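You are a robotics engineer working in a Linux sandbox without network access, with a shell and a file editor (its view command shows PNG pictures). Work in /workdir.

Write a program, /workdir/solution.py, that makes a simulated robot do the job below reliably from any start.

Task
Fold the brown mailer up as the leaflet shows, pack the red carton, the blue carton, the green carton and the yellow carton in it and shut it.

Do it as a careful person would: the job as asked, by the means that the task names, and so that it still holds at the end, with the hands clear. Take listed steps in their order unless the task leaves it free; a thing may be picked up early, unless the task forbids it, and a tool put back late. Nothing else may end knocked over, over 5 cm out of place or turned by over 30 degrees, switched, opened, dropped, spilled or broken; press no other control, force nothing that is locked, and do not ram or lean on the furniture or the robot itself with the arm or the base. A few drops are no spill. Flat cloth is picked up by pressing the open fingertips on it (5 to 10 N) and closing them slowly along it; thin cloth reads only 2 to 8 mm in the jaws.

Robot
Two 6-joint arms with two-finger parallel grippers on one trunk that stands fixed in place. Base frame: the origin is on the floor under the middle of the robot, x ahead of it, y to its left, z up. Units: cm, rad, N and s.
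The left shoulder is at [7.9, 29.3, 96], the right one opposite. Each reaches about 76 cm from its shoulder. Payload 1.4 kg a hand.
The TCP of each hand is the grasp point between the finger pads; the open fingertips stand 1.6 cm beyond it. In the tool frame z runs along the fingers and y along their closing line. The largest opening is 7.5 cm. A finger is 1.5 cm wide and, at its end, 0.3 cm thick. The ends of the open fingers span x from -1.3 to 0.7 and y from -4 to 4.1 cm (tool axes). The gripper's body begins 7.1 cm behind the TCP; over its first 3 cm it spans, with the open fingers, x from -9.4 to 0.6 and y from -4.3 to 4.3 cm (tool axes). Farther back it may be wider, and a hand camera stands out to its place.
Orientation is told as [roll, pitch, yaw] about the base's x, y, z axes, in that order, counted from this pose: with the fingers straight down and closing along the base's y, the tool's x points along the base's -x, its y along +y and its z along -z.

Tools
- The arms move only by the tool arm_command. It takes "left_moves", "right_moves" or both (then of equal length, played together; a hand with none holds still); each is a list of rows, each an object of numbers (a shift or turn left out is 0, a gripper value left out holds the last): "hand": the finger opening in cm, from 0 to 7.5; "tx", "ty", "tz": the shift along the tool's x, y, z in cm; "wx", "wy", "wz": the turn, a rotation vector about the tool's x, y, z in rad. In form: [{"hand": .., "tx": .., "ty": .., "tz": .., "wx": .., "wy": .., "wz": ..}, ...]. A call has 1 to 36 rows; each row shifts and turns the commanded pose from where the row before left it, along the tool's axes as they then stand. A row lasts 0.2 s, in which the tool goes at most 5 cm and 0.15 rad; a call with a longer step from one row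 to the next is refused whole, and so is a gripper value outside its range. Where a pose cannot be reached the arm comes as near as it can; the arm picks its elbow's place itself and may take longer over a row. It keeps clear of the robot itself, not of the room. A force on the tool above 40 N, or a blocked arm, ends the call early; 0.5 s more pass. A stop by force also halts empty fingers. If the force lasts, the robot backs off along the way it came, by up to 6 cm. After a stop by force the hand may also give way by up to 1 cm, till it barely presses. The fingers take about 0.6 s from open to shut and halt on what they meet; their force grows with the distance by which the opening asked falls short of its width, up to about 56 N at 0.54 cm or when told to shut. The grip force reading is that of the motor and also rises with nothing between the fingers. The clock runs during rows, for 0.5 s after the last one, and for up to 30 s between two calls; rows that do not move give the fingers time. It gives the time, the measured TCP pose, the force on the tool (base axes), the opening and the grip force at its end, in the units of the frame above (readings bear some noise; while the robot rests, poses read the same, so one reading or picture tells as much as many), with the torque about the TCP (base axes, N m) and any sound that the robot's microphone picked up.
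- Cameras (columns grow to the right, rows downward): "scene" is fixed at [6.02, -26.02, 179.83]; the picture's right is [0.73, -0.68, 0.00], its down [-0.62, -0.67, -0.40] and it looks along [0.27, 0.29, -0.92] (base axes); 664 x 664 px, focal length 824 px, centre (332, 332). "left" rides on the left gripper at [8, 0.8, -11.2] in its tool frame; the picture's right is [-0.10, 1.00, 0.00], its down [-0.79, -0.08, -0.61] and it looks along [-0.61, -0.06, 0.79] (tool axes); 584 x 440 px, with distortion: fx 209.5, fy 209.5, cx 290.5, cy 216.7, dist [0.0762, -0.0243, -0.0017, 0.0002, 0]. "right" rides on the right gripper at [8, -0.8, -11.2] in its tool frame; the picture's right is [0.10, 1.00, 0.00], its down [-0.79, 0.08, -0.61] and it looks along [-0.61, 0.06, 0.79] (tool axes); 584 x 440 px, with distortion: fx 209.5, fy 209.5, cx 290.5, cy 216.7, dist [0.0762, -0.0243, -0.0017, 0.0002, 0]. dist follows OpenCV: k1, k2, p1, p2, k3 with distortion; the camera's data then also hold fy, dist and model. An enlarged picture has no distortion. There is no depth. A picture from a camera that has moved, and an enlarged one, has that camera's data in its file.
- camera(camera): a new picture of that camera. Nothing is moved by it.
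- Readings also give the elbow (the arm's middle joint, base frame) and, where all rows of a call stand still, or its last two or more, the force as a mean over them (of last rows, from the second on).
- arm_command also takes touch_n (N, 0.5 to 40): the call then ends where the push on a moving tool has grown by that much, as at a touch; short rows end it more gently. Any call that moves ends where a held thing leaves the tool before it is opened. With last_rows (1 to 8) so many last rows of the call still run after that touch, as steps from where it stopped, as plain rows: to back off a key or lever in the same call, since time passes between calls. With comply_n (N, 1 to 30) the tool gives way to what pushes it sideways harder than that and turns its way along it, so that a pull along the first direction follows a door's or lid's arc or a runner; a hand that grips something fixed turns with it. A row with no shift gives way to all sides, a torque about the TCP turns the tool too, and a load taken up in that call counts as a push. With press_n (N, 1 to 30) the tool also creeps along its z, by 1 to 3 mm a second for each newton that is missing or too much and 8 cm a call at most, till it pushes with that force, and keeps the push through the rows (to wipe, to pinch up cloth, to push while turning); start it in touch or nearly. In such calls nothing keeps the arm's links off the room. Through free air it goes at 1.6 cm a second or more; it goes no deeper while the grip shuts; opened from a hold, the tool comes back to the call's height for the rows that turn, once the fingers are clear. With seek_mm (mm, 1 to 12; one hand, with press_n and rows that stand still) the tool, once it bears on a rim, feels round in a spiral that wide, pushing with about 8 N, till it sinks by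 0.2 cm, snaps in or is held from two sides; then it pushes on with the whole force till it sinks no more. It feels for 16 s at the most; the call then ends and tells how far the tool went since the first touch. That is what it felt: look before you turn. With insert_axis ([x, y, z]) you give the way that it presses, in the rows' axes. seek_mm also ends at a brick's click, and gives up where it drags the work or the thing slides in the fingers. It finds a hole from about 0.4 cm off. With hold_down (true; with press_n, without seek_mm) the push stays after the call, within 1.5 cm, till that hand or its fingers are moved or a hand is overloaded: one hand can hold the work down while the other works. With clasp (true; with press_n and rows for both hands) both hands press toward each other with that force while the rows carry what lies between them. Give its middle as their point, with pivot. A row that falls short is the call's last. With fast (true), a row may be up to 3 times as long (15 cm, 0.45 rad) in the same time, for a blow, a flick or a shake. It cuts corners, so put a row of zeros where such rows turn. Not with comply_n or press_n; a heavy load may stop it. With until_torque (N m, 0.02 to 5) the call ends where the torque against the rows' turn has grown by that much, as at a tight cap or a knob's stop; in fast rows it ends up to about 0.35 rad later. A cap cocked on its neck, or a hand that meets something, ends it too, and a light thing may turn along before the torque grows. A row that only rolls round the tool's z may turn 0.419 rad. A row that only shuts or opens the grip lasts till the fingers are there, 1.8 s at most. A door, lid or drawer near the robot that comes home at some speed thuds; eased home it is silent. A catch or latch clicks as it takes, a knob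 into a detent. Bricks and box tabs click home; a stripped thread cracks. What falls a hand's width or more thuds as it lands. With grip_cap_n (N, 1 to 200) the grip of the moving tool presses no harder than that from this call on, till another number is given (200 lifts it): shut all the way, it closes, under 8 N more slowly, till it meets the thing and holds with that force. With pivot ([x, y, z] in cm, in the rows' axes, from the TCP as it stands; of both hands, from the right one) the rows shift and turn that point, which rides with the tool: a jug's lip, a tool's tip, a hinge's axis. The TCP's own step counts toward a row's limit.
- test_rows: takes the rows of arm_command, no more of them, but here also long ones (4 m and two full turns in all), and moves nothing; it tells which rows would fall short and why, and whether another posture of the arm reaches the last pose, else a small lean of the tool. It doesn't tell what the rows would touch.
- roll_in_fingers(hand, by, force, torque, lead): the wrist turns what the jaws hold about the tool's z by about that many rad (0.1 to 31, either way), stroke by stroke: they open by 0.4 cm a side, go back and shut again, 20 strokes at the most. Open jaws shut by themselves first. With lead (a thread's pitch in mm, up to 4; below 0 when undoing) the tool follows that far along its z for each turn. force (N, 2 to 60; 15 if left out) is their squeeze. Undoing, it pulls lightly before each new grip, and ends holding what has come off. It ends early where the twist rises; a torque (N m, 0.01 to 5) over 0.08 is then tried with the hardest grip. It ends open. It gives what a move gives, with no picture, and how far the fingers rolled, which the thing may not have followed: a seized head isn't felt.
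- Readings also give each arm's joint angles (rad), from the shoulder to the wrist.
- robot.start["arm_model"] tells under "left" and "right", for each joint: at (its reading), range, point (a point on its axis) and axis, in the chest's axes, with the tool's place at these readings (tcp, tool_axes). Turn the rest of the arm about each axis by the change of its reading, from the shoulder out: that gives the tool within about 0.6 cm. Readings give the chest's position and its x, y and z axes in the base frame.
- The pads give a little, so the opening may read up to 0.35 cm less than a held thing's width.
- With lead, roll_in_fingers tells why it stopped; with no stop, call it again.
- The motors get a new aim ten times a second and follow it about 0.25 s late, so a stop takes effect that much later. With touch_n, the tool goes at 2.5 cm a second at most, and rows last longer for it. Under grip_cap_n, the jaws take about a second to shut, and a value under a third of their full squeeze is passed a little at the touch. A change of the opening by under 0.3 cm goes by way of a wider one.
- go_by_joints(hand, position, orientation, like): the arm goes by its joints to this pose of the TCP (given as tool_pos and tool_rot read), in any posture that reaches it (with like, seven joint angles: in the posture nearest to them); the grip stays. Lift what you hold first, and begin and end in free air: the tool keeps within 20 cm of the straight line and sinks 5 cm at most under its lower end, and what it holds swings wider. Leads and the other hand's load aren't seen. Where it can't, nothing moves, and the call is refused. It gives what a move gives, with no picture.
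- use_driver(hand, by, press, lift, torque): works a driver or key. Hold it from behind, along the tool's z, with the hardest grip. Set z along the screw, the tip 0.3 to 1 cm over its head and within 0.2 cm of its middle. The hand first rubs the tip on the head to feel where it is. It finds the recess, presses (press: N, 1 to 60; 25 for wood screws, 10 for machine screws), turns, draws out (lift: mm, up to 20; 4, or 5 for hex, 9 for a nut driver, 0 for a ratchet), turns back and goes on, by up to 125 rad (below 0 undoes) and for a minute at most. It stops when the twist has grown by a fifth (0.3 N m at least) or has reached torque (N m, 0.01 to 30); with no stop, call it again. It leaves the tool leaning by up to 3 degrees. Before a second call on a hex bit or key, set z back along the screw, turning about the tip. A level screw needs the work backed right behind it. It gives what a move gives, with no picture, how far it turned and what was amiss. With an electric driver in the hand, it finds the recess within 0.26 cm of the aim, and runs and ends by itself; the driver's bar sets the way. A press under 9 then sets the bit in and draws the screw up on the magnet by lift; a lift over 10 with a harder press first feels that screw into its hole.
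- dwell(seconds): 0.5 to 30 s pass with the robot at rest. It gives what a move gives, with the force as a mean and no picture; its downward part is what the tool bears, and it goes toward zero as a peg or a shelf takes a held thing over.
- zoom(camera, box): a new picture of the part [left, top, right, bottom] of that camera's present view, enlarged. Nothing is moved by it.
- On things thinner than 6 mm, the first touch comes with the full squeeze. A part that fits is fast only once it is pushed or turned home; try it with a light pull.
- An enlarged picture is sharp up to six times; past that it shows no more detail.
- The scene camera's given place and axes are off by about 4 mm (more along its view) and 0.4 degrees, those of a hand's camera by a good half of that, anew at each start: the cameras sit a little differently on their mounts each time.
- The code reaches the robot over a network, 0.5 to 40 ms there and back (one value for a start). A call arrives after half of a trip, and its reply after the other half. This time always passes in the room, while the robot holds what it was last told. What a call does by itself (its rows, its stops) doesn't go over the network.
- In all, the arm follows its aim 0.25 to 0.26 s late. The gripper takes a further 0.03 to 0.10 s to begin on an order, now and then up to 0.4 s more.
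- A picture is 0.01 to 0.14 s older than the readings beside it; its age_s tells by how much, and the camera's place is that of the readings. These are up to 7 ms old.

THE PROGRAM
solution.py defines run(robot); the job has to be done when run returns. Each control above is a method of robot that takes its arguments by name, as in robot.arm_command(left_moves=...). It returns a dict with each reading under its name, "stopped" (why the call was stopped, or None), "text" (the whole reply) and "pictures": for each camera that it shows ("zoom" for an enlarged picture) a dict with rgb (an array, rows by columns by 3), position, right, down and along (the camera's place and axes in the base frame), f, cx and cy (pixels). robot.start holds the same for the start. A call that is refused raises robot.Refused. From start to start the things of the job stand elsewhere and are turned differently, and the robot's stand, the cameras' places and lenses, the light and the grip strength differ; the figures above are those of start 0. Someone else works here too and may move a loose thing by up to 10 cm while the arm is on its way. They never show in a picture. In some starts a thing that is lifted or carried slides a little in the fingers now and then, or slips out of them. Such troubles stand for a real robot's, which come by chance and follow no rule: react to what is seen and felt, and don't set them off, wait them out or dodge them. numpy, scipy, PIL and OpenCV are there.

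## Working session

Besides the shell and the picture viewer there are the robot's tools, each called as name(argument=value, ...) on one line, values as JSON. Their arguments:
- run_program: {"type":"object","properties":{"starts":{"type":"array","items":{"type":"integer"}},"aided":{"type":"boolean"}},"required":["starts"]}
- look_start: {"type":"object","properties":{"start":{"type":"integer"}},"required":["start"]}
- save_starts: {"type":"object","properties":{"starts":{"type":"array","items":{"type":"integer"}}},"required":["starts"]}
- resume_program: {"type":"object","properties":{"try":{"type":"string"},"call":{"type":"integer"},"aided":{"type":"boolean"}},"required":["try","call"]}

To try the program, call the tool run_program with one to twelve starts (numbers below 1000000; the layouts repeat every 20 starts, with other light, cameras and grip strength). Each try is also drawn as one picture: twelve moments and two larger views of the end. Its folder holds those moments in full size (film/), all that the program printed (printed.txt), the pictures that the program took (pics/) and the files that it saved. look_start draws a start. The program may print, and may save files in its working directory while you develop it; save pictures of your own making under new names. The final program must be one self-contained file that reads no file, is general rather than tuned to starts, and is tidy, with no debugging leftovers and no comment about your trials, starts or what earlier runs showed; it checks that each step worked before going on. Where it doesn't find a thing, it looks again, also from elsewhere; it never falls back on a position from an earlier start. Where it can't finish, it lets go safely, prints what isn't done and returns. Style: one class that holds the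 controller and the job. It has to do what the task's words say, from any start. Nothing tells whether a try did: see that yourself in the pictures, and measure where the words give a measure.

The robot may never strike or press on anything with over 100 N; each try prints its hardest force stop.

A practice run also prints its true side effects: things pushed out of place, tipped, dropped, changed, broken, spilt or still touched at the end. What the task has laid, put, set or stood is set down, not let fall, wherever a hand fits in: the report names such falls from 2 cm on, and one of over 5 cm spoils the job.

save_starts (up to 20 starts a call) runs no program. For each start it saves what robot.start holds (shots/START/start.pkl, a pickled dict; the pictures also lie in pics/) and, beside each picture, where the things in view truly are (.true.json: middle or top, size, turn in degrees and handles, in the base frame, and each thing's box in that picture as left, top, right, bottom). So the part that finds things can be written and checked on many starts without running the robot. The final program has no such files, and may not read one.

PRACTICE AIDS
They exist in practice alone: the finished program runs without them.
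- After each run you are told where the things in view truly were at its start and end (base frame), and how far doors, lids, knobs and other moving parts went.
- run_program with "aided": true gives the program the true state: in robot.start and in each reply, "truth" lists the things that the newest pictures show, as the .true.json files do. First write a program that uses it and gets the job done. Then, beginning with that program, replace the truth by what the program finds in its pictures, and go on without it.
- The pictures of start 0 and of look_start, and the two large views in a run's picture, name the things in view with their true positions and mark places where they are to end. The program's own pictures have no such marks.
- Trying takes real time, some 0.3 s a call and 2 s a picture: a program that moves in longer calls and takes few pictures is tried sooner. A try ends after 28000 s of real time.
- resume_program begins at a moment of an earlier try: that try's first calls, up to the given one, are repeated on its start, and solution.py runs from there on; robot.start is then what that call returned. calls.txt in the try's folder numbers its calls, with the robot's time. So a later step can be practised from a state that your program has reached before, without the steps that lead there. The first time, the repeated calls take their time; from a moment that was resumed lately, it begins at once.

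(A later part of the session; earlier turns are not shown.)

run_program(starts=[290,291,292,293,294,295,296,297,298,299,301,302])

```text
start 290: the program ran to its end; ended at 975 s after 659 calls; force stops 0; side effects: none; picture: runs/102_start290/film.png
truly, at the start (base frame, cm): brown mailer middle [41.6, 9.3, 74.1], turned -115.0 degrees; red carton middle [54.9, 30.6, 75.0], turned 147.0 degrees; brown mailer inside top [41.9, 9.1, 74.3], turned -115.0 degrees; blue carton middle [47.2, -12.3, 75.0], turned 166.0 degrees; green carton middle [58.8, 19.8, 75.0], turned -65.0 degrees; yellow carton middle [61.2, -12.1, 75.0], turned -148.0 degrees; brown mailer left front ear middle [39.0, 22.3, 74.1], turned to -0.0 degrees (shut 90.0, open 0.0); brown mailer front wall middle [34.4, 12.5, 74.1], turned to 0.0 degrees (shut 90.0, open 0.0); brown mailer left outer wall middle [46.4, 19.8, 74.1], turned to -0.0 degrees (shut 90.0, open 0.0); brown mailer left wall top middle [47.7, 22.6, 74.1], turned to -0.0 degrees (shut 90.0, open 0.0); brown mailer left inner wall middle [48.9, 25.4, 74.1], turned to -0.0 degrees (shut 90.0, open 0.0); brown mailer right front ear middle [30.1, 2.7, 74.1], turned to -0.0 degrees (shut 90.0, open 0.0); brown mailer left back ear middle [53.1, 15.8, 74.1], turned to 0.0 degrees (shut 90.0, open 0.0); brown mailer back wall middle [48.8, 6.0, 74.1], turned to -0.0 degrees (shut 90.0, open 0.0); brown mailer right outer wall middle [36.8, -1.3, 74.1], turned to -0.0 degrees (shut 90.0, open 0.0); brown mailer right wall top middle [35.5, -4.1, 74.1], turned to -0.0 degrees (shut 90.0, open 0.0)
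truly, at the end (base frame, cm): brown mailer middle [37.5, 2.5, 74.1], turned -87.0 degrees; red carton middle [40.6, 6.4, 75.3], turned 93.0 degrees; brown mailer inside top [37.9, 2.5, 74.3], turned -87.0 degrees; blue carton middle [36.6, 6.1, 75.3], turned -88.0 degrees; green carton middle [40.9, -0.3, 75.3], turned -88.0 degrees; yellow carton middle [36.9, -0.6, 75.3], turned -86.0 degrees; brown mailer left wall top middle [37.1, 11.0, 79.7], turned to 81.6 degrees (shut 90.0, open 0.0); brown mailer right wall top middle [37.8, -6.0, 79.7], turned to 81.0 degrees (shut 90.0, open 0.0); brown mailer left outer wall middle [37.1, 11.3, 76.9], turned to 89.5 degrees (shut 90.0, open 0.0); brown mailer right outer wall middle [37.9, -6.4, 76.9], turned to 89.6 degrees (shut 90.0, open 0.0); brown mailer right front ear middle [34.7, -6.2, 76.9], turned to 89.4 degrees (shut 90.0, open 0.0); brown mailer left inner wall middle [37.1, 10.6, 77.1], turned to 97.6 degrees (shut 90.0, open 0.0); brown mailer left back ear middle [39.9, 11.1, 76.7], turned to 89.5 degrees (shut 90.0, open 0.0); brown mailer right inner wall middle [37.8, -5.6, 77.1], turned to 98.2 degrees (shut 90.0, open 0.0); brown mailer left front ear middle [34.0, 10.9, 76.9], turned to 89.4 degrees (shut 90.0, open 0.0); brown mailer left lid wing middle [37.2, 10.1, 77.4], turned to 92.6 degrees (shut 90.0, open 0.0)
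truly, parts that move: brown mailer left front ear turns from 90 (shut) to 0 (open) degrees: -0 at the start, -61.5 to 144.1 on the way, 89.4 at the end; brown mailer front wall turns from 90 (shut) to 0 (open) degrees: 0 at the start, 0 to 157.7 on the way, 85.7 at the end; brown mailer left outer wall turns from 90 (shut) to 0 (open) degrees: -0 at the start, -0 to 90.5 on the way, 89.5 at the end; brown mailer left wall top turns from 90 (shut) to 0 (open) degrees: -0 at the start, -0 to 99.2 on the way, 81.6 at the end; brown mailer left inner wall turns from 90 (shut) to 0 (open) degrees: -0 at the start, -0 to 105.9 on the way, 97.6 at the end; brown mailer right front ear turns from 90 (shut) to 0 (open) degrees: -0 at the start, -61.5 to 141.4 on the way, 89.4 at the end; brown mailer left back ear turns from 90 (shut) to 0 (open) degrees: 0 at the start, -53.8 to 147.1 on the way, 89.5 at the end; brown mailer back wall turns from 90 (shut) to 0 (open) degrees: -0 at the start, -0.1 to 155.2 on the way, 91.4 at the end
The mailer is folded, packed and shut.

start 291: the program ran to its end; ended at 949 s after 633 calls; force stops 0; side effects: none; picture: runs/102_start291/film.png
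truly, at the start (base frame, cm): brown mailer middle [43.8, 0.8, 74.1], turned -76.0 degrees; red carton middle [52.0, 22.7, 75.0], turned -72.0 degrees; brown mailer inside top [44.1, 0.9, 74.3], turned -76.0 degrees; blue carton middle [36.7, -21.5, 75.0], turned -22.0 degrees; green carton middle [61.3, 21.0, 75.0], turned -130.0 degrees; yellow carton middle [59.0, -12.7, 75.0], turned -166.0 degrees; brown mailer front wall middle [36.1, -1.1, 74.1], turned to 0.0 degrees (shut 90.0, open 0.0); brown mailer right front ear middle [38.8, -11.5, 74.1], turned to -0.0 degrees (shut 90.0, open 0.0); brown mailer left front ear middle [33.6, 9.3, 74.1], turned to -0.0 degrees (shut 90.0, open 0.0); brown mailer right outer wall middle [46.5, -10.5, 74.1], turned to -0.0 degrees (shut 90.0, open 0.0); brown mailer right wall top middle [47.3, -13.5, 74.1], turned to -0.0 degrees (shut 90.0, open 0.0); brown mailer right inner wall middle [48.0, -16.4, 74.1], turned to -0.0 degrees (shut 90.0, open 0.0); brown mailer left outer wall middle [41.0, 12.1, 74.1], turned to -0.0 degrees (shut 90.0, open 0.0); brown mailer left wall top middle [40.2, 15.1, 74.1], turned to -0.0 degrees (shut 90.0, open 0.0); brown mailer back wall middle [51.4, 2.7, 74.1], turned to -0.0 degrees (shut 90.0, open 0.0); brown mailer right back ear middle [53.9, -7.7, 74.1], turned to 0.0 degrees (shut 90.0, open 0.0)
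truly, at the end (base frame, cm): brown mailer middle [40.0, 3.2, 74.1], turned -89.0 degrees; red carton middle [43.1, 6.6, 75.3], turned -88.0 degrees; brown mailer inside top [40.4, 3.2, 74.3], turned -89.0 degrees; blue carton middle [43.2, 0.1, 75.3], turned 93.0 degrees; green carton middle [38.9, 6.5, 75.3], turned 90.0 degrees; yellow carton middle [38.9, -0.3, 75.3], turned -88.0 degrees; brown mailer left wall top middle [39.8, 11.8, 79.7], turned to 80.2 degrees (shut 90.0, open 0.0); brown mailer right wall top middle [40.2, -5.3, 79.7], turned to 80.6 degrees (shut 90.0, open 0.0); brown mailer left outer wall middle [39.8, 12.1, 76.9], turned to 89.6 degrees (shut 90.0, open 0.0); brown mailer right outer wall middle [40.2, -5.6, 76.9], turned to 89.6 degrees (shut 90.0, open 0.0); brown mailer left inner wall middle [39.8, 11.4, 77.1], turned to 98.9 degrees (shut 90.0, open 0.0); brown mailer right front ear middle [37.2, -5.3, 76.9], turned to 89.4 degrees (shut 90.0, open 0.0); brown mailer left back ear middle [42.6, 11.8, 76.7], turned to 89.5 degrees (shut 90.0, open 0.0); brown mailer right inner wall middle [40.2, -4.9, 77.1], turned to 98.5 degrees (shut 90.0, open 0.0); brown mailer left front ear middle [36.7, 11.7, 76.9], turned to 89.4 degrees (shut 90.0, open 0.0); brown mailer left lid wing middle [39.9, 10.8, 77.4], turned to 93.9 degrees (shut 90.0, open 0.0)
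truly, parts that move: brown mailer front wall turns from 90 (shut) to 0 (open) degrees: 0 at the start, 0 to 159 on the way, 86.9 at the end; brown mailer right front ear turns from 90 (shut) to 0 (open) degrees: -0 at the start, -67 to 145.7 on the way, 89.4 at the end; brown mailer left front ear turns from 90 (shut) to 0 (open) degrees: -0 at the start, -67 to 146.9 on the way, 89.4 at the end; brown mailer right outer wall turns from 90 (shut) to 0 (open) degrees: -0 at the start, -0.3 to 90.5 on the way, 89.6 at the end; brown mailer right wall top turns from 90 (shut) to 0 (open) degrees: -0 at the start, -1 to 98.7 on the way, 80.6 at the end; brown mailer right inner wall turns from 90 (shut) to 0 (open) degrees: -0 at the start, -0 to 110.2 on the way, 98.5 at the end; brown mailer left outer wall turns from 90 (shut) to 0 (open) degrees: -0 at the start, -0 to 90.5 on the way, 89.6 at the end; brown mailer left wall top turns from 90 (shut) to 0 (open) degrees: -0 at the start, -0 to 99 on the way, 80.2 at the end
The mailer is folded, packed and shut.

start 292: the program ran to its end; ended at 1053 s after 718 calls; force stops 0; side effects: none; picture: runs/102_start292/film.png
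truly, at the start (base frame, cm): brown mailer middle [27.7, 10.7, 74.1], turned -103.0 degrees; red carton middle [42.8, 28.2, 75.0], turned 33.0 degrees; brown mailer inside top [28.1, 10.6, 74.3], turned -103.0 degrees; blue carton middle [36.8, -13.5, 75.0], turned -172.0 degrees; green carton middle [55.4, 18.9, 75.0], turned 92.0 degrees; yellow carton middle [51.9, -12.0, 75.0], turned 164.0 degrees; brown mailer left outer wall middle [30.4, 22.0, 74.1], turned to -0.0 degrees (shut 90.0, open 0.0); brown mailer left wall top middle [31.1, 25.0, 74.1], turned to -0.0 degrees (shut 90.0, open 0.0); brown mailer left front ear middle [22.6, 22.9, 74.1], turned to -0.0 degrees (shut 90.0, open 0.0); brown mailer left back ear middle [37.7, 19.3, 74.1], turned to 0.0 degrees (shut 90.0, open 0.0); brown mailer left inner wall middle [31.8, 27.9, 74.1], turned to -0.0 degrees (shut 90.0, open 0.0); brown mailer front wall middle [20.1, 12.5, 74.1], turned to 0.0 degrees (shut 90.0, open 0.0); brown mailer back wall middle [35.4, 8.8, 74.1], turned to -0.0 degrees (shut 90.0, open 0.0); brown mailer left lid wing middle [45.2, 16.5, 74.1], turned to 0.0 degrees (shut 90.0, open 0.0); brown mailer lid middle [42.9, 7.1, 74.1], turned to -0.0 degrees (shut 90.0, open 0.0); brown mailer right outer wall middle [25.1, -0.6, 74.1], turned to -0.0 degrees (shut 90.0, open 0.0)
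truly, at the end (base frame, cm): brown mailer middle [37.2, 2.1, 74.1], turned -87.0 degrees; red carton middle [40.3, 5.5, 75.3], turned -87.0 degrees; brown mailer inside top [37.6, 2.2, 74.3], turned -87.0 degrees; blue carton middle [40.5, -1.0, 75.3], turned -86.0 degrees; green carton middle [36.1, 5.8, 75.3], turned -88.0 degrees; yellow carton middle [36.5, -1.4, 75.3], turned -86.0 degrees; brown mailer right wall top middle [37.6, -6.4, 79.7], turned to 81.8 degrees (shut 90.0, open 0.0); brown mailer left wall top middle [36.7, 10.6, 79.7], turned to 80.8 degrees (shut 90.0, open 0.0); brown mailer right outer wall middle [37.6, -6.7, 76.9], turned to 89.5 degrees (shut 90.0, open 0.0); brown mailer left outer wall middle [36.7, 11.0, 76.9], turned to 89.6 degrees (shut 90.0, open 0.0); brown mailer right front ear middle [34.5, -6.5, 76.9], turned to 89.4 degrees (shut 90.0, open 0.0); brown mailer right inner wall middle [37.6, -6.0, 77.1], turned to 97.4 degrees (shut 90.0, open 0.0); brown mailer left inner wall middle [36.8, 10.3, 77.1], turned to 98.4 degrees (shut 90.0, open 0.0); brown mailer left back ear middle [39.6, 10.8, 76.7], turned to 89.5 degrees (shut 90.0, open 0.0); brown mailer right lid wing middle [37.6, -5.4, 77.4], turned to 93.9 degrees (shut 90.0, open 0.0); brown mailer right back ear middle [40.4, -6.2, 76.7], turned to 89.5 degrees (shut 90.0, open 0.0)
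truly, parts that move: brown mailer left outer wall turns from 90 (shut) to 0 (open) degrees: -0 at the start, -0.1 to 90.5 on the way, 89.6 at the end; brown mailer left wall top turns from 90 (shut) to 0 (open) degrees: -0 at the start, -0.7 to 98.9 on the way, 80.8 at the end; brown mailer left front ear turns from 90 (shut) to 0 (open) degrees: -0 at the start, -36 to 146.7 on the way, 89.4 at the end; brown mailer left back ear turns from 90 (shut) to 0 (open) degrees: 0 at the start, -18.6 to 152.5 on the way, 89.5 at the end; brown mailer left inner wall turns from 90 (shut) to 0 (open) degrees: -0 at the start, -0 to 110.2 on the way, 98.4 at the end; brown mailer front wall turns from 90 (shut) to 0 (open) degrees: 0 at the start, 0 to 150.5 on the way, 85.9 at the end; brown mailer back wall turns from 90 (shut) to 0 (open) degrees: -0 at the start, -0 to 150.8 on the way, 91.4 at the end; brown mailer left lid wing turns from 90 (shut) to 0 (open) degrees: 0 at the start, 0 to 162.4 on the way, 93.1 at the end
The mailer is folded, packed and shut.

start 293: the program ran to its end; ended at 1216 s after 845 calls; force stops 0; side effects: none; picture: runs/102_start293/film.png
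truly, at the start (base frame, cm): brown mailer middle [29.3, 9.2, 74.1], turned -120.0 degrees; red carton middle [45.3, 19.9, 75.0], turned -70.0 degrees; brown mailer inside top [29.7, 9.0, 74.3], turned -120.0 degrees; blue carton middle [40.2, -19.1, 75.0], turned 75.0 degrees; green carton middle [51.7, 22.2, 75.0], turned -101.0 degrees; yellow carton middle [48.0, -14.7, 75.0], turned 172.0 degrees; brown mailer left outer wall middle [35.1, 19.3, 74.1], turned to -0.0 degrees (shut 90.0, open 0.0); brown mailer left wall top middle [36.6, 22.0, 74.1], turned to -0.0 degrees (shut 90.0, open 0.0); brown mailer left front ear middle [27.9, 22.4, 74.1], turned to -0.0 degrees (shut 90.0, open 0.0); brown mailer left inner wall middle [38.1, 24.6, 74.1], turned to -0.0 degrees (shut 90.0, open 0.0); brown mailer left back ear middle [41.4, 14.7, 74.1], turned to 0.0 degrees (shut 90.0, open 0.0); brown mailer front wall middle [22.5, 13.1, 74.1], turned to 0.0 degrees (shut 90.0, open 0.0); brown mailer back wall middle [36.2, 5.3, 74.1], turned to -0.0 degrees (shut 90.0, open 0.0); brown mailer left lid wing middle [47.8, 9.9, 74.1], turned to 0.0 degrees (shut 90.0, open 0.0); brown mailer lid middle [42.9, 1.5, 74.1], turned to -0.0 degrees (shut 90.0, open 0.0); brown mailer right front ear middle [17.3, 3.8, 74.1], turned to -0.0 degrees (shut 90.0, open 0.0)
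truly, at the end (base frame, cm): brown mailer middle [33.6, 8.0, 74.1], turned -89.0 degrees; red carton middle [36.7, 11.3, 75.3], turned 88.0 degrees; brown mailer inside top [34.0, 8.0, 74.3], turned -89.0 degrees; blue carton middle [36.9, 4.6, 75.3], turned 91.0 degrees; yellow carton middle [32.5, 4.8, 75.3], turned -90.0 degrees; brown mailer right wall top middle [33.6, -0.5, 79.7], turned to 80.7 degrees (shut 90.0, open 0.0); brown mailer left wall top middle [33.5, 16.5, 79.7], turned to 79.9 degrees (shut 90.0, open 0.0); brown mailer right outer wall middle [33.6, -0.8, 76.9], turned to 89.6 degrees (shut 90.0, open 0.0); brown mailer right front ear middle [30.5, -0.5, 77.0], turned to 89.4 degrees (shut 90.0, open 0.0); brown mailer left outer wall middle [33.5, 16.9, 76.9], turned to 89.6 degrees (shut 90.0, open 0.0); brown mailer right inner wall middle [33.6, -0.1, 77.1], turned to 98.5 degrees (shut 90.0, open 0.0); brown mailer right back ear middle [36.5, -0.5, 76.7], turned to 89.5 degrees (shut 90.0, open 0.0); brown mailer right lid wing middle [33.7, 0.4, 77.4], turned to 92.5 degrees (shut 90.0, open 0.0); brown mailer left inner wall middle [33.5, 16.2, 77.1], turned to 99.3 degrees (shut 90.0, open 0.0); brown mailer left front ear middle [30.3, 16.5, 77.0], turned to 89.4 degrees (shut 90.0, open 0.0); brown mailer left back ear middle [36.3, 16.6, 76.7], turned to 89.5 degrees (shut 90.0, open 0.0)
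truly, parts that move: brown mailer left outer wall turns from 90 (shut) to 0 (open) degrees: -0 at the start, -0.4 to 90.5 on the way, 89.6 at the end; brown mailer left wall top turns from 90 (shut) to 0 (open) degrees: -0 at the start, -1 to 98.9 on the way, 79.9 at the end; brown mailer left front ear turns from 90 (shut) to 0 (open) degrees: -0 at the start, -29.7 to 147.1 on the way, 89.4 at the end; brown mailer left inner wall turns from 90 (shut) to 0 (open) degrees: -0 at the start, -0 to 111.5 on the way, 99.3 at the end; brown mailer left back ear turns from 90 (shut) to 0 (open) degrees: 0 at the start, -41.5 to 144.4 on the way, 89.5 at the end; brown mailer front wall turns from 90 (shut) to 0 (open) degrees: 0 at the start, 0 to 149.1 on the way, 84 at the end; brown mailer back wall turns from 90 (shut) to 0 (open) degrees: -0 at the start, -0 to 151.6 on the way, 91.4 at the end; brown mailer left lid wing turns from 90 (shut) to 0 (open) degrees: 0 at the start, -1.5 to 159.9 on the way, 91.1 at the end
lifting the front wall: the mailer cannot be made out
The mailer is folded, packed and shut.

start 294: the program ran to its end; ended at 992 s after 677 calls; force stops 0; side effects: none; picture: runs/102_start294/film.png
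truly, at the start (base frame, cm): brown mailer middle [33.5, 0.3, 74.1], turned -83.0 degrees; red carton middle [50.5, 20.3, 75.0], turned -134.0 degrees; brown mailer inside top [33.9, 0.3, 74.3], turned -83.0 degrees; blue carton middle [49.8, -21.6, 75.0], turned 89.0 degrees; green carton middle [58.0, 20.4, 75.0], turned 83.0 degrees; yellow carton middle [55.6, -16.1, 75.0], turned -110.0 degrees; brown mailer left inner wall middle [31.3, 17.8, 74.1], turned to -0.0 degrees (shut 90.0, open 0.0); brown mailer right inner wall middle [35.6, -17.3, 74.1], turned to -0.0 degrees (shut 90.0, open 0.0); brown mailer left wall top middle [31.7, 14.8, 74.1], turned to -0.0 degrees (shut 90.0, open 0.0); brown mailer right wall top middle [35.3, -14.3, 74.1], turned to -0.0 degrees (shut 90.0, open 0.0); brown mailer left outer wall middle [32.1, 11.8, 74.1], turned to -0.0 degrees (shut 90.0, open 0.0); brown mailer left front ear middle [24.5, 10.0, 74.1], turned to -0.0 degrees (shut 90.0, open 0.0)
truly, at the end (base frame, cm): brown mailer middle [37.2, 0.7, 74.1], turned -89.0 degrees; red carton middle [40.4, 4.2, 75.3], turned 91.0 degrees; brown mailer inside top [37.6, 0.7, 74.3], turned -89.0 degrees; blue carton middle [40.6, -2.6, 75.3], turned 92.0 degrees; yellow carton middle [36.2, -2.9, 75.3], turned -88.0 degrees; brown mailer right wall top middle [37.4, -7.8, 79.7], turned to 80.1 degrees (shut 90.0, open 0.0); brown mailer left wall top middle [37.0, 9.3, 79.7], turned to 81.1 degrees (shut 90.0, open 0.0); brown mailer right outer wall middle [37.4, -8.1, 76.9], turned to 89.6 degrees (shut 90.0, open 0.0); brown mailer left outer wall middle [37.0, 9.6, 76.9], turned to 89.5 degrees (shut 90.0, open 0.0); brown mailer right front ear middle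 [34.3, -7.8, 76.9], turned to 89.4 degrees (shut 90.0, open 0.0); brown mailer right inner wall middle [37.4, -7.4, 77.1], turned to 99.1 degrees (shut 90.0, open 0.0); brown mailer left inner wall middle [37.1, 8.9, 77.1], turned to 98.0 degrees (shut 90.0, open 0.0); brown mailer left front ear middle [34.0, 9.2, 76.9], turned to 89.4 degrees (shut 90.0, open 0.0); brown mailer left back ear middle [39.9, 9.3, 76.7], turned to 89.5 degrees (shut 90.0, open 0.0); brown mailer right back ear middle [40.3, -7.7, 76.7], turned to 89.5 degrees (shut 90.0, open 0.0); brown mailer right lid wing middle [37.5, -6.9, 77.4], turned to 93.1 degrees (shut 90.0, open 0.0)
truly, parts that move: brown mailer left inner wall turns from 90 (shut) to 0 (open) degrees: -0 at the start, -0 to 112 on the way, 98 at the end; brown mailer right inner wall turns from 90 (shut) to 0 (open) degrees: -0 at the start, -0 to 106.3 on the way, 99.1 at the end; brown mailer left wall top turns from 90 (shut) to 0 (open) degrees: -0 at the start, -0.9 to 98.9 on the way, 81.1 at the end; brown mailer right wall top turns from 90 (shut) to 0 (open) degrees: -0 at the start, -0.9 to 98.7 on the way, 80.1 at the end; brown mailer left outer wall turns from 90 (shut) to 0 (open) degrees: -0 at the start, -0 to 90.5 on the way, 89.5 at the end; brown mailer left front ear turns from 90 (shut) to 0 (open) degrees: -0 at the start, -36 to 145 on the way, 89.4 at the end; brown mailer left back ear turns from 90 (shut) to 0 (open) degrees: 0 at the start, -53.7 to 140.6 on the way, 89.5 at the end; brown mailer right front ear turns from 90 (shut) to 0 (open) degrees: -0 at the start, -36 to 148.3 on the way, 89.4 at the end
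moving the blue carton: the fingers missed the blue carton
moving the green carton: stopped in row 18 (left hand): the held thing left the tool; the commanded pose is now the measured one
The mailer is folded, packed and shut.

start 295: the program ran to its end; ended at 964 s after 647 calls; force stops 0; side effects: none; picture: runs/102_start295/film.png
truly, at the start (base frame, cm): brown mailer middle [32.4, 8.0, 74.1], turned -105.0 degrees; red carton middle [56.8, 20.3, 75.0], turned 4.0 degrees; brown mailer inside top [32.8, 7.9, 74.3], turned -105.0 degrees; blue carton middle [61.2, -17.2, 75.0], turned -6.0 degrees; green carton middle [50.7, 29.9, 75.0], turned -166.0 degrees; yellow carton middle [58.9, -8.9, 75.0], turned 172.0 degrees; brown mailer left wall top middle [36.1, 22.2, 74.1], turned to -0.0 degrees (shut 90.0, open 0.0); brown mailer left front ear middle [27.6, 20.3, 74.1], turned to -0.0 degrees (shut 90.0, open 0.0); brown mailer left inner wall middle [36.8, 25.1, 74.1], turned to -0.0 degrees (shut 90.0, open 0.0); brown mailer left outer wall middle [35.3, 19.2, 74.1], turned to -0.0 degrees (shut 90.0, open 0.0); brown mailer left back ear middle [42.6, 16.4, 74.1], turned to 0.0 degrees (shut 90.0, open 0.0); brown mailer front wall middle [24.8, 10.0, 74.1], turned to 0.0 degrees (shut 90.0, open 0.0); brown mailer back wall middle [40.1, 6.0, 74.1], turned to -0.0 degrees (shut 90.0, open 0.0); brown mailer left lid wing middle [50.0, 13.4, 74.1], turned to 0.0 degrees (shut 90.0, open 0.0); brown mailer lid middle [47.5, 4.1, 74.1], turned to -0.0 degrees (shut 90.0, open 0.0); brown mailer right front ear middle [22.2, -0.4, 74.1], turned to -0.0 degrees (shut 90.0, open 0.0)
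truly, at the end (base frame, cm): brown mailer middle [37.7, 0.9, 74.1], turned -89.0 degrees; brown mailer inside top [38.1, 0.9, 74.3], turned -89.0 degrees; blue carton middle [41.1, -2.2, 75.3], turned 92.0 degrees; green carton middle [36.4, 4.3, 75.3], turned 90.0 degrees; yellow carton middle [36.8, -2.6, 75.3], turned -89.0 degrees; brown mailer right wall top middle [37.9, -7.6, 79.7], turned to 80.6 degrees (shut 90.0, open 0.0); brown mailer left wall top middle [37.5, 9.4, 79.7], turned to 80.8 degrees (shut 90.0, open 0.0); brown mailer right outer wall middle [37.9, -8.0, 76.9], turned to 89.6 degrees (shut 90.0, open 0.0); brown mailer left outer wall middle [37.5, 9.7, 76.9], turned to 89.6 degrees (shut 90.0, open 0.0); brown mailer right front ear middle [34.8, -7.7, 76.9], turned to 89.4 degrees (shut 90.0, open 0.0); brown mailer right inner wall middle [37.9, -7.2, 77.1], turned to 98.5 degrees (shut 90.0, open 0.0); brown mailer left inner wall middle [37.5, 9.0, 77.1], turned to 98.3 degrees (shut 90.0, open 0.0); brown mailer left back ear middle [40.4, 9.5, 76.7], turned to 89.5 degrees (shut 90.0, open 0.0); brown mailer left front ear middle [34.4, 9.3, 76.9], turned to 89.4 degrees (shut 90.0, open 0.0); brown mailer right back ear middle [40.8, -7.5, 76.7], turned to 89.5 degrees (shut 90.0, open 0.0); brown mailer right lid wing middle [38.0, -6.6, 77.4], turned to 94.3 degrees (shut 90.0, open 0.0)
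truly, parts that move: brown mailer left wall top turns from 90 (shut) to 0 (open) degrees: -0 at the start, -0 to 98.3 on the way, 80.8 at the end; brown mailer left front ear turns from 90 (shut) to 0 (open) degrees: -0 at the start, -35.7 to 143.7 on the way, 89.4 at the end; brown mailer left inner wall turns from 90 (shut) to 0 (open) degrees: -0 at the start, -0 to 110.6 on the way, 98.3 at the end; brown mailer left outer wall turns from 90 (shut) to 0 (open) degrees: -0 at the start, -0 to 90.5 on the way, 89.6 at the end; brown mailer left back ear turns from 90 (shut) to 0 (open) degrees: 0 at the start, -61.4 to 143.6 on the way, 89.5 at the end; brown mailer front wall turns from 90 (shut) to 0 (open) degrees: 0 at the start, 0 to 150.4 on the way, 85.7 at the end; brown mailer back wall turns from 90 (shut) to 0 (open) degrees: -0 at the start, -0 to 157.9 on the way, 91.4 at the end; brown mailer left lid wing turns from 90 (shut) to 0 (open) degrees: 0 at the start, 0 to 165.5 on the way, 94.9 at the end
The mailer is folded, packed and shut.

start 296: the program ran to its end; ended at 971 s after 656 calls; force stops 0; side effects: none; picture: runs/102_start296/film.png
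truly, at the start (base frame, cm): brown mailer middle [33.6, -13.1, 74.1], turned -75.0 degrees; red carton middle [60.9, -0.1, 75.0], turned -74.0 degrees; brown mailer inside top [34.0, -13.0, 74.3], turned -75.0 degrees; blue carton middle [50.7, -31.8, 75.0], turned 146.0 degrees; green carton middle [50.4, 14.0, 75.0], turned 139.0 degrees; yellow carton middle [56.0, -25.2, 75.0], turned 179.0 degrees; brown mailer right inner wall middle [38.2, -30.2, 74.1], turned to -0.0 degrees (shut 90.0, open 0.0); brown mailer right front ear middle [28.9, -25.4, 74.1], turned to -0.0 degrees (shut 90.0, open 0.0); brown mailer right wall top middle [37.4, -27.3, 74.1], turned to -0.0 degrees (shut 90.0, open 0.0); brown mailer right outer wall middle [36.6, -24.3, 74.1], turned to -0.0 degrees (shut 90.0, open 0.0); brown mailer left inner wall middle [29.0, 4.0, 74.1], turned to -0.0 degrees (shut 90.0, open 0.0); brown mailer left wall top middle [29.8, 1.1, 74.1], turned to -0.0 degrees (shut 90.0, open 0.0)
truly, at the end (base frame, cm): brown mailer middle [37.6, 0.0, 74.1], turned -91.0 degrees; red carton middle [40.9, 3.1, 75.3], turned -91.0 degrees; brown mailer inside top [38.0, 0.0, 74.3], turned -91.0 degrees; blue carton middle [40.8, -3.4, 75.3], turned -91.0 degrees; green carton middle [36.4, 3.2, 75.3], turned 88.0 degrees; yellow carton middle [36.3, -3.5, 75.3], turned -91.0 degrees; brown mailer left wall top middle [37.8, 8.6, 79.7], turned to 80.2 degrees (shut 90.0, open 0.0); brown mailer right wall top middle [37.4, -8.5, 79.7], turned to 80.4 degrees (shut 90.0, open 0.0); brown mailer left outer wall middle [37.8, 8.9, 76.9], turned to 89.6 degrees (shut 90.0, open 0.0); brown mailer right outer wall middle [37.4, -8.8, 76.9], turned to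 89.6 degrees (shut 90.0, open 0.0); brown mailer left front ear middle [34.7, 8.6, 76.9], turned to 89.4 degrees (shut 90.0, open 0.0); brown mailer left inner wall middle [37.8, 8.2, 77.1], turned to 98.9 degrees (shut 90.0, open 0.0); brown mailer right inner wall middle [37.5, -8.1, 77.1], turned to 98.7 degrees (shut 90.0, open 0.0); brown mailer left back ear middle [40.6, 8.5, 76.7], turned to 89.5 degrees (shut 90.0, open 0.0); brown mailer left lid wing middle [37.8, 7.6, 77.4], turned to 93.0 degrees (shut 90.0, open 0.0); brown mailer right back ear middle [40.3, -8.5, 76.7], turned to 89.5 degrees (shut 90.0, open 0.0)
truly, parts that move: brown mailer right inner wall turns from 90 (shut) to 0 (open) degrees: -0 at the start, -0 to 110.2 on the way, 98.7 at the end; brown mailer right front ear turns from 90 (shut) to 0 (open) degrees: -0 at the start, -31.3 to 147.8 on the way, 89.4 at the end; brown mailer right wall top turns from 90 (shut) to 0 (open) degrees: -0 at the start, -0 to 98.2 on the way, 80.4 at the end; brown mailer right outer wall turns from 90 (shut) to 0 (open) degrees: -0 at the start, -0 to 90.5 on the way, 89.6 at the end; brown mailer left inner wall turns from 90 (shut) to 0 (open) degrees: -0 at the start, -0 to 110.5 on the way, 98.9 at the end; brown mailer left wall top turns from 90 (shut) to 0 (open) degrees: -0 at the start, -0.9 to 98.2 on the way, 80.2 at the end; brown mailer right back ear turns from 90 (shut) to 0 (open) degrees: 0 at the start, -25.9 to 144.1 on the way, 89.5 at the end; brown mailer front wall turns from 90 (shut) to 0 (open) degrees: 0 at the start, 0 to 149.6 on the way, 86.2 at the end
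The mailer is folded, packed and shut.

start 297: the program ran to its end; ended at 1009 s after 691 calls; force stops 0; side effects: none; picture: runs/102_start297/film.png
truly, at the start (base frame, cm): brown mailer middle [29.7, -1.6, 74.1], turned -83.0 degrees; red carton middle [42.4, 15.7, 75.0], turned -168.0 degrees; brown mailer inside top [30.1, -1.5, 74.3], turned -83.0 degrees; blue carton middle [40.7, -24.1, 75.0], turned 19.0 degrees; green carton middle [53.9, 13.6, 75.0], turned -17.0 degrees; yellow carton middle [47.2, -31.0, 75.0], turned 0.0 degrees; brown mailer right outer wall middle [31.2, -13.1, 74.1], turned to -0.0 degrees (shut 90.0, open 0.0); brown mailer right wall top middle [31.6, -16.1, 74.1], turned to -0.0 degrees (shut 90.0, open 0.0); brown mailer right inner wall middle [32.0, -19.1, 74.1], turned to -0.0 degrees (shut 90.0, open 0.0); brown mailer right front ear middle [23.4, -13.2, 74.1], turned to -0.0 degrees (shut 90.0, open 0.0); brown mailer right back ear middle [38.8, -11.2, 74.1], turned to 0.0 degrees (shut 90.0, open 0.0); brown mailer front wall middle [21.9, -2.6, 74.1], turned to 0.0 degrees (shut 90.0, open 0.0); brown mailer back wall middle [37.6, -0.6, 74.1], turned to -0.0 degrees (shut 90.0, open 0.0); brown mailer right lid wing middle [46.6, -9.2, 74.1], turned to 0.0 degrees (shut 90.0, open 0.0); brown mailer lid middle [45.2, 0.4, 74.1], turned to -0.0 degrees (shut 90.0, open 0.0); brown mailer left front ear middle [20.6, 8.0, 74.1], turned to -0.0 degrees (shut 90.0, open 0.0)
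truly, at the end (base frame, cm): brown mailer middle [37.6, 1.4, 74.1], turned -89.0 degrees; red carton middle [41.0, -2.1, 75.3], turned -90.0 degrees; brown mailer inside top [38.0, 1.4, 74.3], turned -89.0 degrees; blue carton middle [37.1, -2.1, 75.3], turned 92.0 degrees; yellow carton middle [36.7, 5.1, 75.3], turned 95.0 degrees; brown mailer right wall top middle [37.7, -7.2, 79.7], turned to 81.7 degrees (shut 90.0, open 0.0); brown mailer left wall top middle [37.5, 9.9, 79.7], turned to 80.7 degrees (shut 90.0, open 0.0); brown mailer right outer wall middle [37.7, -7.5, 76.9], turned to 89.5 degrees (shut 90.0, open 0.0); brown mailer left outer wall middle [37.5, 10.2, 76.9], turned to 89.6 degrees (shut 90.0, open 0.0); brown mailer right front ear middle [34.5, -7.2, 77.0], turned to 89.4 degrees (shut 90.0, open 0.0); brown mailer right inner wall middle [37.7, -6.8, 77.1], turned to 97.4 degrees (shut 90.0, open 0.0); brown mailer left inner wall middle [37.5, 9.5, 77.1], turned to 98.5 degrees (shut 90.0, open 0.0); brown mailer left front ear middle [34.3, 9.8, 77.0], turned to 89.4 degrees (shut 90.0, open 0.0); brown mailer right back ear middle [40.6, -7.1, 76.7], turned to 89.5 degrees (shut 90.0, open 0.0); brown mailer right lid wing middle [37.8, -6.2, 77.4], turned to 93.1 degrees (shut 90.0, open 0.0); brown mailer left back ear middle [40.4, 9.9, 76.7], turned to 89.5 degrees (shut 90.0, open 0.0)
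truly, parts that move: brown mailer right outer wall turns from 90 (shut) to 0 (open) degrees: -0 at the start, -0 to 90.5 on the way, 89.5 at the end; brown mailer right wall top turns from 90 (shut) to 0 (open) degrees: -0 at the start, -1 to 98.6 on the way, 81.7 at the end; brown mailer right inner wall turns from 90 (shut) to 0 (open) degrees: -0 at the start, -0 to 111.4 on the way, 97.4 at the end; brown mailer right front ear turns from 90 (shut) to 0 (open) degrees: -0 at the start, -27.4 to 142.5 on the way, 89.4 at the end; brown mailer right back ear turns from 90 (shut) to 0 (open) degrees: 0 at the start, -42.2 to 148.7 on the way, 89.5 at the end; brown mailer front wall turns from 90 (shut) to 0 (open) degrees: 0 at the start, 0 to 148.1 on the way, 83.6 at the end; brown mailer back wall turns from 90 (shut) to 0 (open) degrees: -0 at the start, -0 to 151.6 on the way, 91.4 at the end; brown mailer right lid wing turns from 90 (shut) to 0 (open) degrees: 0 at the start, -0.1 to 162.4 on the way, 93.1 at the end
The mailer is folded, packed and shut.

start 298: the program ran to its end; ended at 940 s after 652 calls; force stops 0; side effects: none; picture: runs/102_start298/film.png
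truly, at the start (base frame, cm): brown mailer middle [33.4, -9.3, 74.1], turned -99.0 degrees; red carton middle [45.1, 9.4, 75.0], turned -80.0 degrees; brown mailer inside top [33.8, -9.4, 74.3], turned -99.0 degrees; blue carton middle [41.1, -29.3, 75.0], turned 29.0 degrees; green carton middle [53.5, 6.1, 75.0], turned 137.0 degrees; yellow carton middle [51.9, -29.0, 75.0], turned -134.0 degrees; brown mailer right inner wall middle [30.7, -26.8, 74.1], turned to -0.0 degrees (shut 90.0, open 0.0); brown mailer right wall top middle [31.1, -23.8, 74.1], turned to -0.0 degrees (shut 90.0, open 0.0); brown mailer right outer wall middle [31.6, -20.8, 74.1], turned to -0.0 degrees (shut 90.0, open 0.0); brown mailer right front ear middle [24.1, -18.7, 74.1], turned to -0.0 degrees (shut 90.0, open 0.0); brown mailer left inner wall middle [36.2, 8.1, 74.1], turned to -0.0 degrees (shut 90.0, open 0.0); brown mailer right back ear middle [39.4, -21.1, 74.1], turned to 0.0 degrees (shut 90.0, open 0.0); brown mailer left wall top middle [35.8, 5.2, 74.1], turned to -0.0 degrees (shut 90.0, open 0.0)
truly, at the end (base frame, cm): brown mailer middle [37.0, -8.3, 74.1], turned -91.0 degrees; red carton middle [40.3, -5.1, 75.3], turned -91.0 degrees; brown mailer inside top [37.4, -8.3, 74.3], turned -91.0 degrees; blue carton middle [40.1, -12.0, 75.3], turned 89.0 degrees; yellow carton middle [35.8, -11.9, 75.3], turned -89.0 degrees; brown mailer left wall top middle [37.1, 0.2, 79.7], turned to 81.0 degrees (shut 90.0, open 0.0); brown mailer right wall top middle [36.8, -16.9, 79.7], turned to 80.1 degrees (shut 90.0, open 0.0); brown mailer left outer wall middle [37.1, 0.5, 76.9], turned to 89.6 degrees (shut 90.0, open 0.0); brown mailer right outer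 wall middle [36.8, -17.2, 76.9], turned to 89.6 degrees (shut 90.0, open 0.0); brown mailer left front ear middle [34.0, 0.2, 76.9], turned to 89.4 degrees (shut 90.0, open 0.0); brown mailer left inner wall middle [37.1, -0.2, 77.1], turned to 98.2 degrees (shut 90.0, open 0.0); brown mailer left back ear middle [40.0, 0.1, 76.7], turned to 89.5 degrees (shut 90.0, open 0.0); brown mailer right inner wall middle [36.8, -16.5, 77.1], turned to 99.1 degrees (shut 90.0, open 0.0); brown mailer left lid wing middle [37.2, -0.8, 77.4], turned to 95.7 degrees (shut 90.0, open 0.0); brown mailer right front ear middle [33.7, -16.8, 76.9], turned to 89.4 degrees (shut 90.0, open 0.0); brown mailer right back ear middle [39.7, -16.9, 76.7], turned to 89.5 degrees (shut 90.0, open 0.0)
truly, parts that move: brown mailer right inner wall turns from 90 (shut) to 0 (open) degrees: -0 at the start, -0 to 111.1 on the way, 99.1 at the end; brown mailer right wall top turns from 90 (shut) to 0 (open) degrees: -0 at the start, -0 to 99.2 on the way, 80.1 at the end; brown mailer right outer wall turns from 90 (shut) to 0 (open) degrees: -0 at the start, -0 to 90.5 on the way, 89.6 at the end; brown mailer right front ear turns from 90 (shut) to 0 (open) degrees: -0 at the start, -36.8 to 148.4 on the way, 89.4 at the end; brown mailer left inner wall turns from 90 (shut) to 0 (open) degrees: -0 at the start, -0 to 111.7 on the way, 98.2 at the end; brown mailer right back ear turns from 90 (shut) to 0 (open) degrees: 0 at the start, -8.8 to 143.4 on the way, 89.5 at the end; brown mailer left wall top turns from 90 (shut) to 0 (open) degrees: -0 at the start, -0.9 to 98.8 on the way, 81 at the end; brown mailer right lid wing turns from 90 (shut) to 0 (open) degrees: 0 at the start,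 0 to 162.3 on the way, 92.7 at the end
moving the yellow carton: the yellow carton is not where it was
The mailer is folded, packed and shut.

start 299: the program ran to its end; ended at 971 s after 648 calls; force stops 0; side effects: none; picture: runs/102_start299/film.png
truly, at the start (base frame, cm): brown mailer middle [29.7, -9.1, 74.1], turned -85.0 degrees; red carton middle [41.4, 10.7, 75.0], turned 49.0 degrees; brown mailer inside top [30.1, -9.0, 74.3], turned -85.0 degrees; blue carton middle [55.4, -19.9, 75.0], turned 113.0 degrees; green carton middle [52.7, 12.2, 75.0], turned -22.0 degrees; yellow carton middle [45.1, -26.6, 75.0], turned -92.0 degrees; brown mailer left wall top middle [28.4, 5.5, 74.1], turned to -0.0 degrees (shut 90.0, open 0.0); brown mailer left inner wall middle [28.1, 8.5, 74.1], turned to -0.0 degrees (shut 90.0, open 0.0); brown mailer left outer wall middle [28.7, 2.5, 74.1], turned to -0.0 degrees (shut 90.0, open 0.0); brown mailer left back ear middle [36.5, 2.3, 74.1], turned to 0.0 degrees (shut 90.0, open 0.0); brown mailer right back ear middle [38.5, -19.0, 74.1], turned to 0.0 degrees (shut 90.0, open 0.0); brown mailer right wall top middle [31.1, -23.7, 74.1], turned to -0.0 degrees (shut 90.0, open 0.0); brown mailer left front ear middle [21.0, 0.9, 74.1], turned to -0.0 degrees (shut 90.0, open 0.0); brown mailer left lid wing middle [44.5, 2.0, 74.1], turned to 0.0 degrees (shut 90.0, open 0.0); brown mailer right outer wall middle [30.8, -20.6, 74.1], turned to -0.0 degrees (shut 90.0, open 0.0); brown mailer right inner wall middle [31.4, -26.7, 74.1], turned to -0.0 degrees (shut 90.0, open 0.0)
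truly, at the end (base frame, cm): brown mailer middle [37.7, -2.6, 74.1], turned -91.0 degrees; red carton middle [41.1, 0.4, 75.3], turned -91.0 degrees; brown mailer inside top [38.1, -2.7, 74.3], turned -91.0 degrees; blue carton middle [41.0, -6.0, 75.3], turned 89.0 degrees; green carton middle [36.6, 0.9, 75.3], turned -92.0 degrees; yellow carton middle [36.3, -6.1, 75.3], turned -92.0 degrees; brown mailer left wall top middle [37.9, 5.9, 79.7], turned to 80.6 degrees (shut 90.0, open 0.0); brown mailer right wall top middle [37.6, -11.2, 79.7], turned to 79.9 degrees (shut 90.0, open 0.0); brown mailer left outer wall middle [37.9, 6.2, 76.9], turned to 89.6 degrees (shut 90.0, open 0.0); brown mailer right outer wall middle [37.6, -11.5, 76.9], turned to 89.6 degrees (shut 90.0, open 0.0); brown mailer left front ear middle [34.8, 5.9, 76.9], turned to 89.4 degrees (shut 90.0, open 0.0); brown mailer left inner wall middle [37.9, 5.5, 77.1], turned to 98.6 degrees (shut 90.0, open 0.0); brown mailer right inner wall middle [37.6, -10.8, 77.1], turned to 99.2 degrees (shut 90.0, open 0.0); brown mailer left back ear middle [40.8, 5.8, 76.7], turned to 89.5 degrees (shut 90.0, open 0.0); brown mailer right back ear middle [40.4, -11.2, 76.7], turned to 89.5 degrees (shut 90.0, open 0.0); brown mailer right front ear middle [34.5, -11.1, 76.9], turned to 89.4 degrees (shut 90.0, open 0.0)
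truly, parts that move: brown mailer left wall top turns from 90 (shut) to 0 (open) degrees: -0 at the start, -1 to 98.1 on the way, 80.6 at the end; brown mailer left inner wall turns from 90 (shut) to 0 (open) degrees: -0 at the start, -0 to 110.7 on the way, 98.6 at the end; brown mailer left outer wall turns from 90 (shut) to 0 (open) degrees: -0 at the start, -0 to 90.5 on the way, 89.6 at the end; brown mailer left back ear turns from 90 (shut) to 0 (open) degrees: 0 at the start, -36.7 to 147.7 on the way, 89.5 at the end; brown mailer right back ear turns from 90 (shut) to 0 (open) degrees: 0 at the start, -5.8 to 143.7 on the way, 89.5 at the end; brown mailer right wall top turns from 90 (shut) to 0 (open) degrees: -0 at the start, -0 to 98.5 on the way, 79.9 at the end; brown mailer left front ear turns from 90 (shut) to 0 (open) degrees: -0 at the start, -33.3 to 143.2 on the way, 89.4 at the end; brown mailer left lid wing turns from 90 (shut) to 0 (open) degrees: 0 at the start, -1.3 to 165 on the way, 94.5 at the end
The mailer is folded, packed and shut.

start 301: the program ran to its end; ended at 1090 s after 737 calls; force stops 0; side effects: none; picture: runs/102_start301/film.png
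truly, at the start (base frame, cm): brown mailer middle [37.9, 5.3, 74.1], turned -81.0 degrees; red carton middle [59.8, 25.9, 75.0], turned -102.0 degrees; brown mailer inside top [38.3, 5.3, 74.3], turned -81.0 degrees; blue carton middle [51.1, -10.8, 75.0], turned -111.0 degrees; green carton middle [66.2, 14.7, 75.0], turned -64.0 degrees; yellow carton middle [58.8, -12.0, 75.0], turned 82.0 degrees; brown mailer left front ear middle [28.4, 14.6, 74.1], turned to -0.0 degrees (shut 90.0, open 0.0); brown mailer left outer wall middle [36.0, 16.7, 74.1], turned to -0.0 degrees (shut 90.0, open 0.0); brown mailer left wall top middle [35.4, 19.8, 74.1], turned to -0.0 degrees (shut 90.0, open 0.0); brown mailer left inner wall middle [35.0, 22.7, 74.1], turned to -0.0 degrees (shut 90.0, open 0.0); brown mailer front wall middle [30.1, 4.0, 74.1], turned to 0.0 degrees (shut 90.0, open 0.0); brown mailer left back ear middle [43.8, 17.1, 74.1], turned to 0.0 degrees (shut 90.0, open 0.0); brown mailer back wall middle [45.7, 6.6, 74.1], turned to -0.0 degrees (shut 90.0, open 0.0); brown mailer right front ear middle [32.0, -6.6, 74.1], turned to -0.0 degrees (shut 90.0, open 0.0); brown mailer left lid wing middle [51.8, 17.4, 74.1], turned to 0.0 degrees (shut 90.0, open 0.0); brown mailer right outer wall middle [39.8, -6.2, 74.1], turned to -0.0 degrees (shut 90.0, open 0.0)
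truly, at the end (base frame, cm): brown mailer middle [37.8, 2.1, 74.1], turned -88.0 degrees; brown mailer inside top [38.2, 2.1, 74.3], turned -88.0 degrees; blue carton middle [41.2, -1.0, 75.3], turned -88.0 degrees; green carton middle [36.6, 5.7, 75.3], turned -88.0 degrees; yellow carton middle [36.8, -1.1, 75.3], turned 93.0 degrees; brown mailer right wall top middle [38.1, -6.5, 79.7], turned to 80.1 degrees (shut 90.0, open 0.0); brown mailer left wall top middle [37.6, 10.6, 79.7], turned to 80.9 degrees (shut 90.0, open 0.0); brown mailer right outer wall middle [38.1, -6.8, 76.9], turned to 89.6 degrees (shut 90.0, open 0.0); brown mailer left outer wall middle [37.6, 10.9, 76.9], turned to 89.6 degrees (shut 90.0, open 0.0); brown mailer right front ear middle [35.0, -6.5, 76.9], turned to 89.4 degrees (shut 90.0, open 0.0); brown mailer right inner wall middle [38.1, -6.1, 77.1], turned to 99.0 degrees (shut 90.0, open 0.0); brown mailer left inner wall middle [37.6, 10.2, 77.1], turned to 98.2 degrees (shut 90.0, open 0.0); brown mailer left back ear middle [40.4, 10.7, 76.7], turned to 89.5 degrees (shut 90.0, open 0.0); brown mailer right lid wing middle [38.1, -5.5, 77.4], turned to 93.0 degrees (shut 90.0, open 0.0); brown mailer right back ear middle [40.9, -6.4, 76.7], turned to 89.5 degrees (shut 90.0, open 0.0); brown mailer left front ear middle [34.5, 10.5, 76.9], turned to 89.4 degrees (shut 90.0, open 0.0)
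truly, parts that move: brown mailer left front ear turns from 90 (shut) to 0 (open) degrees: -0 at the start, -35.5 to 147.9 on the way, 89.4 at the end; brown mailer left outer wall turns from 90 (shut) to 0 (open) degrees: -0 at the start, -0 to 90.5 on the way, 89.6 at the end; brown mailer left wall top turns from 90 (shut) to 0 (open) degrees: -0 at the start, -0 to 98.2 on the way, 80.9 at the end; brown mailer left inner wall turns from 90 (shut) to 0 (open) degrees: -0 at the start, -0 to 111.1 on the way, 98.2 at the end; brown mailer front wall turns from 90 (shut) to 0 (open) degrees: 0 at the start, 0 to 150.5 on the way, 86.7 at the end; brown mailer left back ear turns from 90 (shut) to 0 (open) degrees: 0 at the start, -5.7 to 141.1 on the way, 89.5 at the end; brown mailer back wall turns from 90 (shut) to 0 (open) degrees: -0 at the start, -0.1 to 150 on the way, 91.4 at the end; brown mailer right front ear turns from 90 (shut) to 0 (open) degrees: -0 at the start, -35.5 to 146.8 on the way, 89.4 at the end
The mailer is folded, packed and shut.

start 302: the program ran to its end; ended at 1000 s after 661 calls; force stops 0; side effects: none; picture: runs/102_start302/film.png
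truly, at the start (base frame, cm): brown mailer middle [39.9, 1.2, 74.1], turned -101.0 degrees; red carton middle [65.7, 11.1, 75.0], turned -68.0 degrees; brown mailer inside top [40.3, 1.2, 74.3], turned -101.0 degrees; blue carton middle [55.6, -19.8, 75.0], turned -169.0 degrees; green carton middle [53.4, 17.8, 75.0], turned 142.0 degrees; yellow carton middle [64.8, -20.6, 75.0], turned -136.0 degrees; brown mailer left front ear middle [34.3, 13.2, 74.1], turned to -0.0 degrees (shut 90.0, open 0.0); brown mailer front wall middle [32.2, 2.7, 74.1], turned to 0.0 degrees (shut 90.0, open 0.0); brown mailer left outer wall middle [42.1, 12.6, 74.1], turned to -0.0 degrees (shut 90.0, open 0.0); brown mailer left wall top middle [42.6, 15.7, 74.1], turned to -0.0 degrees (shut 90.0, open 0.0); brown mailer left inner wall middle [43.2, 18.6, 74.1], turned to -0.0 degrees (shut 90.0, open 0.0); brown mailer left back ear middle [49.5, 10.4, 74.1], turned to 0.0 degrees (shut 90.0, open 0.0); brown mailer right front ear middle [30.3, -7.9, 74.1], turned to -0.0 degrees (shut 90.0, open 0.0); brown mailer back wall middle [47.7, -0.2, 74.1], turned to -0.0 degrees (shut 90.0, open 0.0); brown mailer right outer wall middle [37.8, -10.2, 74.1], turned to -0.0 degrees (shut 90.0, open 0.0); brown mailer right wall top middle [37.2, -13.2, 74.1], turned to -0.0 degrees (shut 90.0, open 0.0)
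truly, at the end (base frame, cm): brown mailer middle [36.5, 1.0, 74.1], turned -87.0 degrees; red carton middle [39.4, 4.5, 75.3], turned -87.0 degrees; brown mailer inside top [36.9, 1.0, 74.3], turned -87.0 degrees; blue carton middle [39.8, -2.4, 75.3], turned -87.0 degrees; green carton middle [34.9, 4.8, 75.3], turned 92.0 degrees; yellow carton middle [35.3, -2.4, 75.3], turned -88.0 degrees; brown mailer left wall top middle [36.0, 9.5, 79.7], turned to 79.9 degrees (shut 90.0, open 0.0); brown mailer right wall top middle [36.9, -7.5, 79.7], turned to 80.2 degrees (shut 90.0, open 0.0); brown mailer left outer wall middle [36.0, 9.8, 76.9], turned to 89.6 degrees (shut 90.0, open 0.0); brown mailer right outer wall middle [36.9, -7.9, 76.9], turned to 89.6 degrees (shut 90.0, open 0.0); brown mailer left back ear middle [38.9, 9.6, 76.7], turned to 89.5 degrees (shut 90.0, open 0.0); brown mailer left inner wall middle [36.1, 9.1, 77.1], turned to 99.2 degrees (shut 90.0, open 0.0); brown mailer right front ear middle [33.8, -7.7, 76.9], turned to 89.4 degrees (shut 90.0, open 0.0); brown mailer left front ear middle [32.9, 9.3, 76.9], turned to 89.4 degrees (shut 90.0, open 0.0); brown mailer left lid wing middle [36.2, 8.5, 77.4], turned to 94.5 degrees (shut 90.0, open 0.0); brown mailer right inner wall middle [36.9, -7.2, 77.1], turned to 98.9 degrees (shut 90.0, open 0.0)
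truly, parts that move: brown mailer left front ear turns from 90 (shut) to 0 (open) degrees: -0 at the start, -31.4 to 144.8 on the way, 89.4 at the end; brown mailer front wall turns from 90 (shut) to 0 (open) degrees: 0 at the start, 0 to 149.4 on the way, 85.7 at the end; brown mailer left outer wall turns from 90 (shut) to 0 (open) degrees: -0 at the start, -0 to 90.5 on the way, 89.6 at the end; brown mailer left wall top turns from 90 (shut) to 0 (open) degrees: -0 at the start, -0 to 98.3 on the way, 79.9 at the end; brown mailer left inner wall turns from 90 (shut) to 0 (open) degrees: -0 at the start, -0 to 110.8 on the way, 99.2 at the end; brown mailer left back ear turns from 90 (shut) to 0 (open) degrees: 0 at the start, -19.8 to 140.4 on the way, 89.5 at the end; brown mailer right front ear turns from 90 (shut) to 0 (open) degrees: -0 at the start, -31.4 to 145.2 on the way, 89.4 at the end; brown mailer back wall turns from 90 (shut) to 0 (open) degrees: -0 at the start, -0.1 to 151.3 on the way, 91.4 at the end
The mailer is folded, packed and shut.
```

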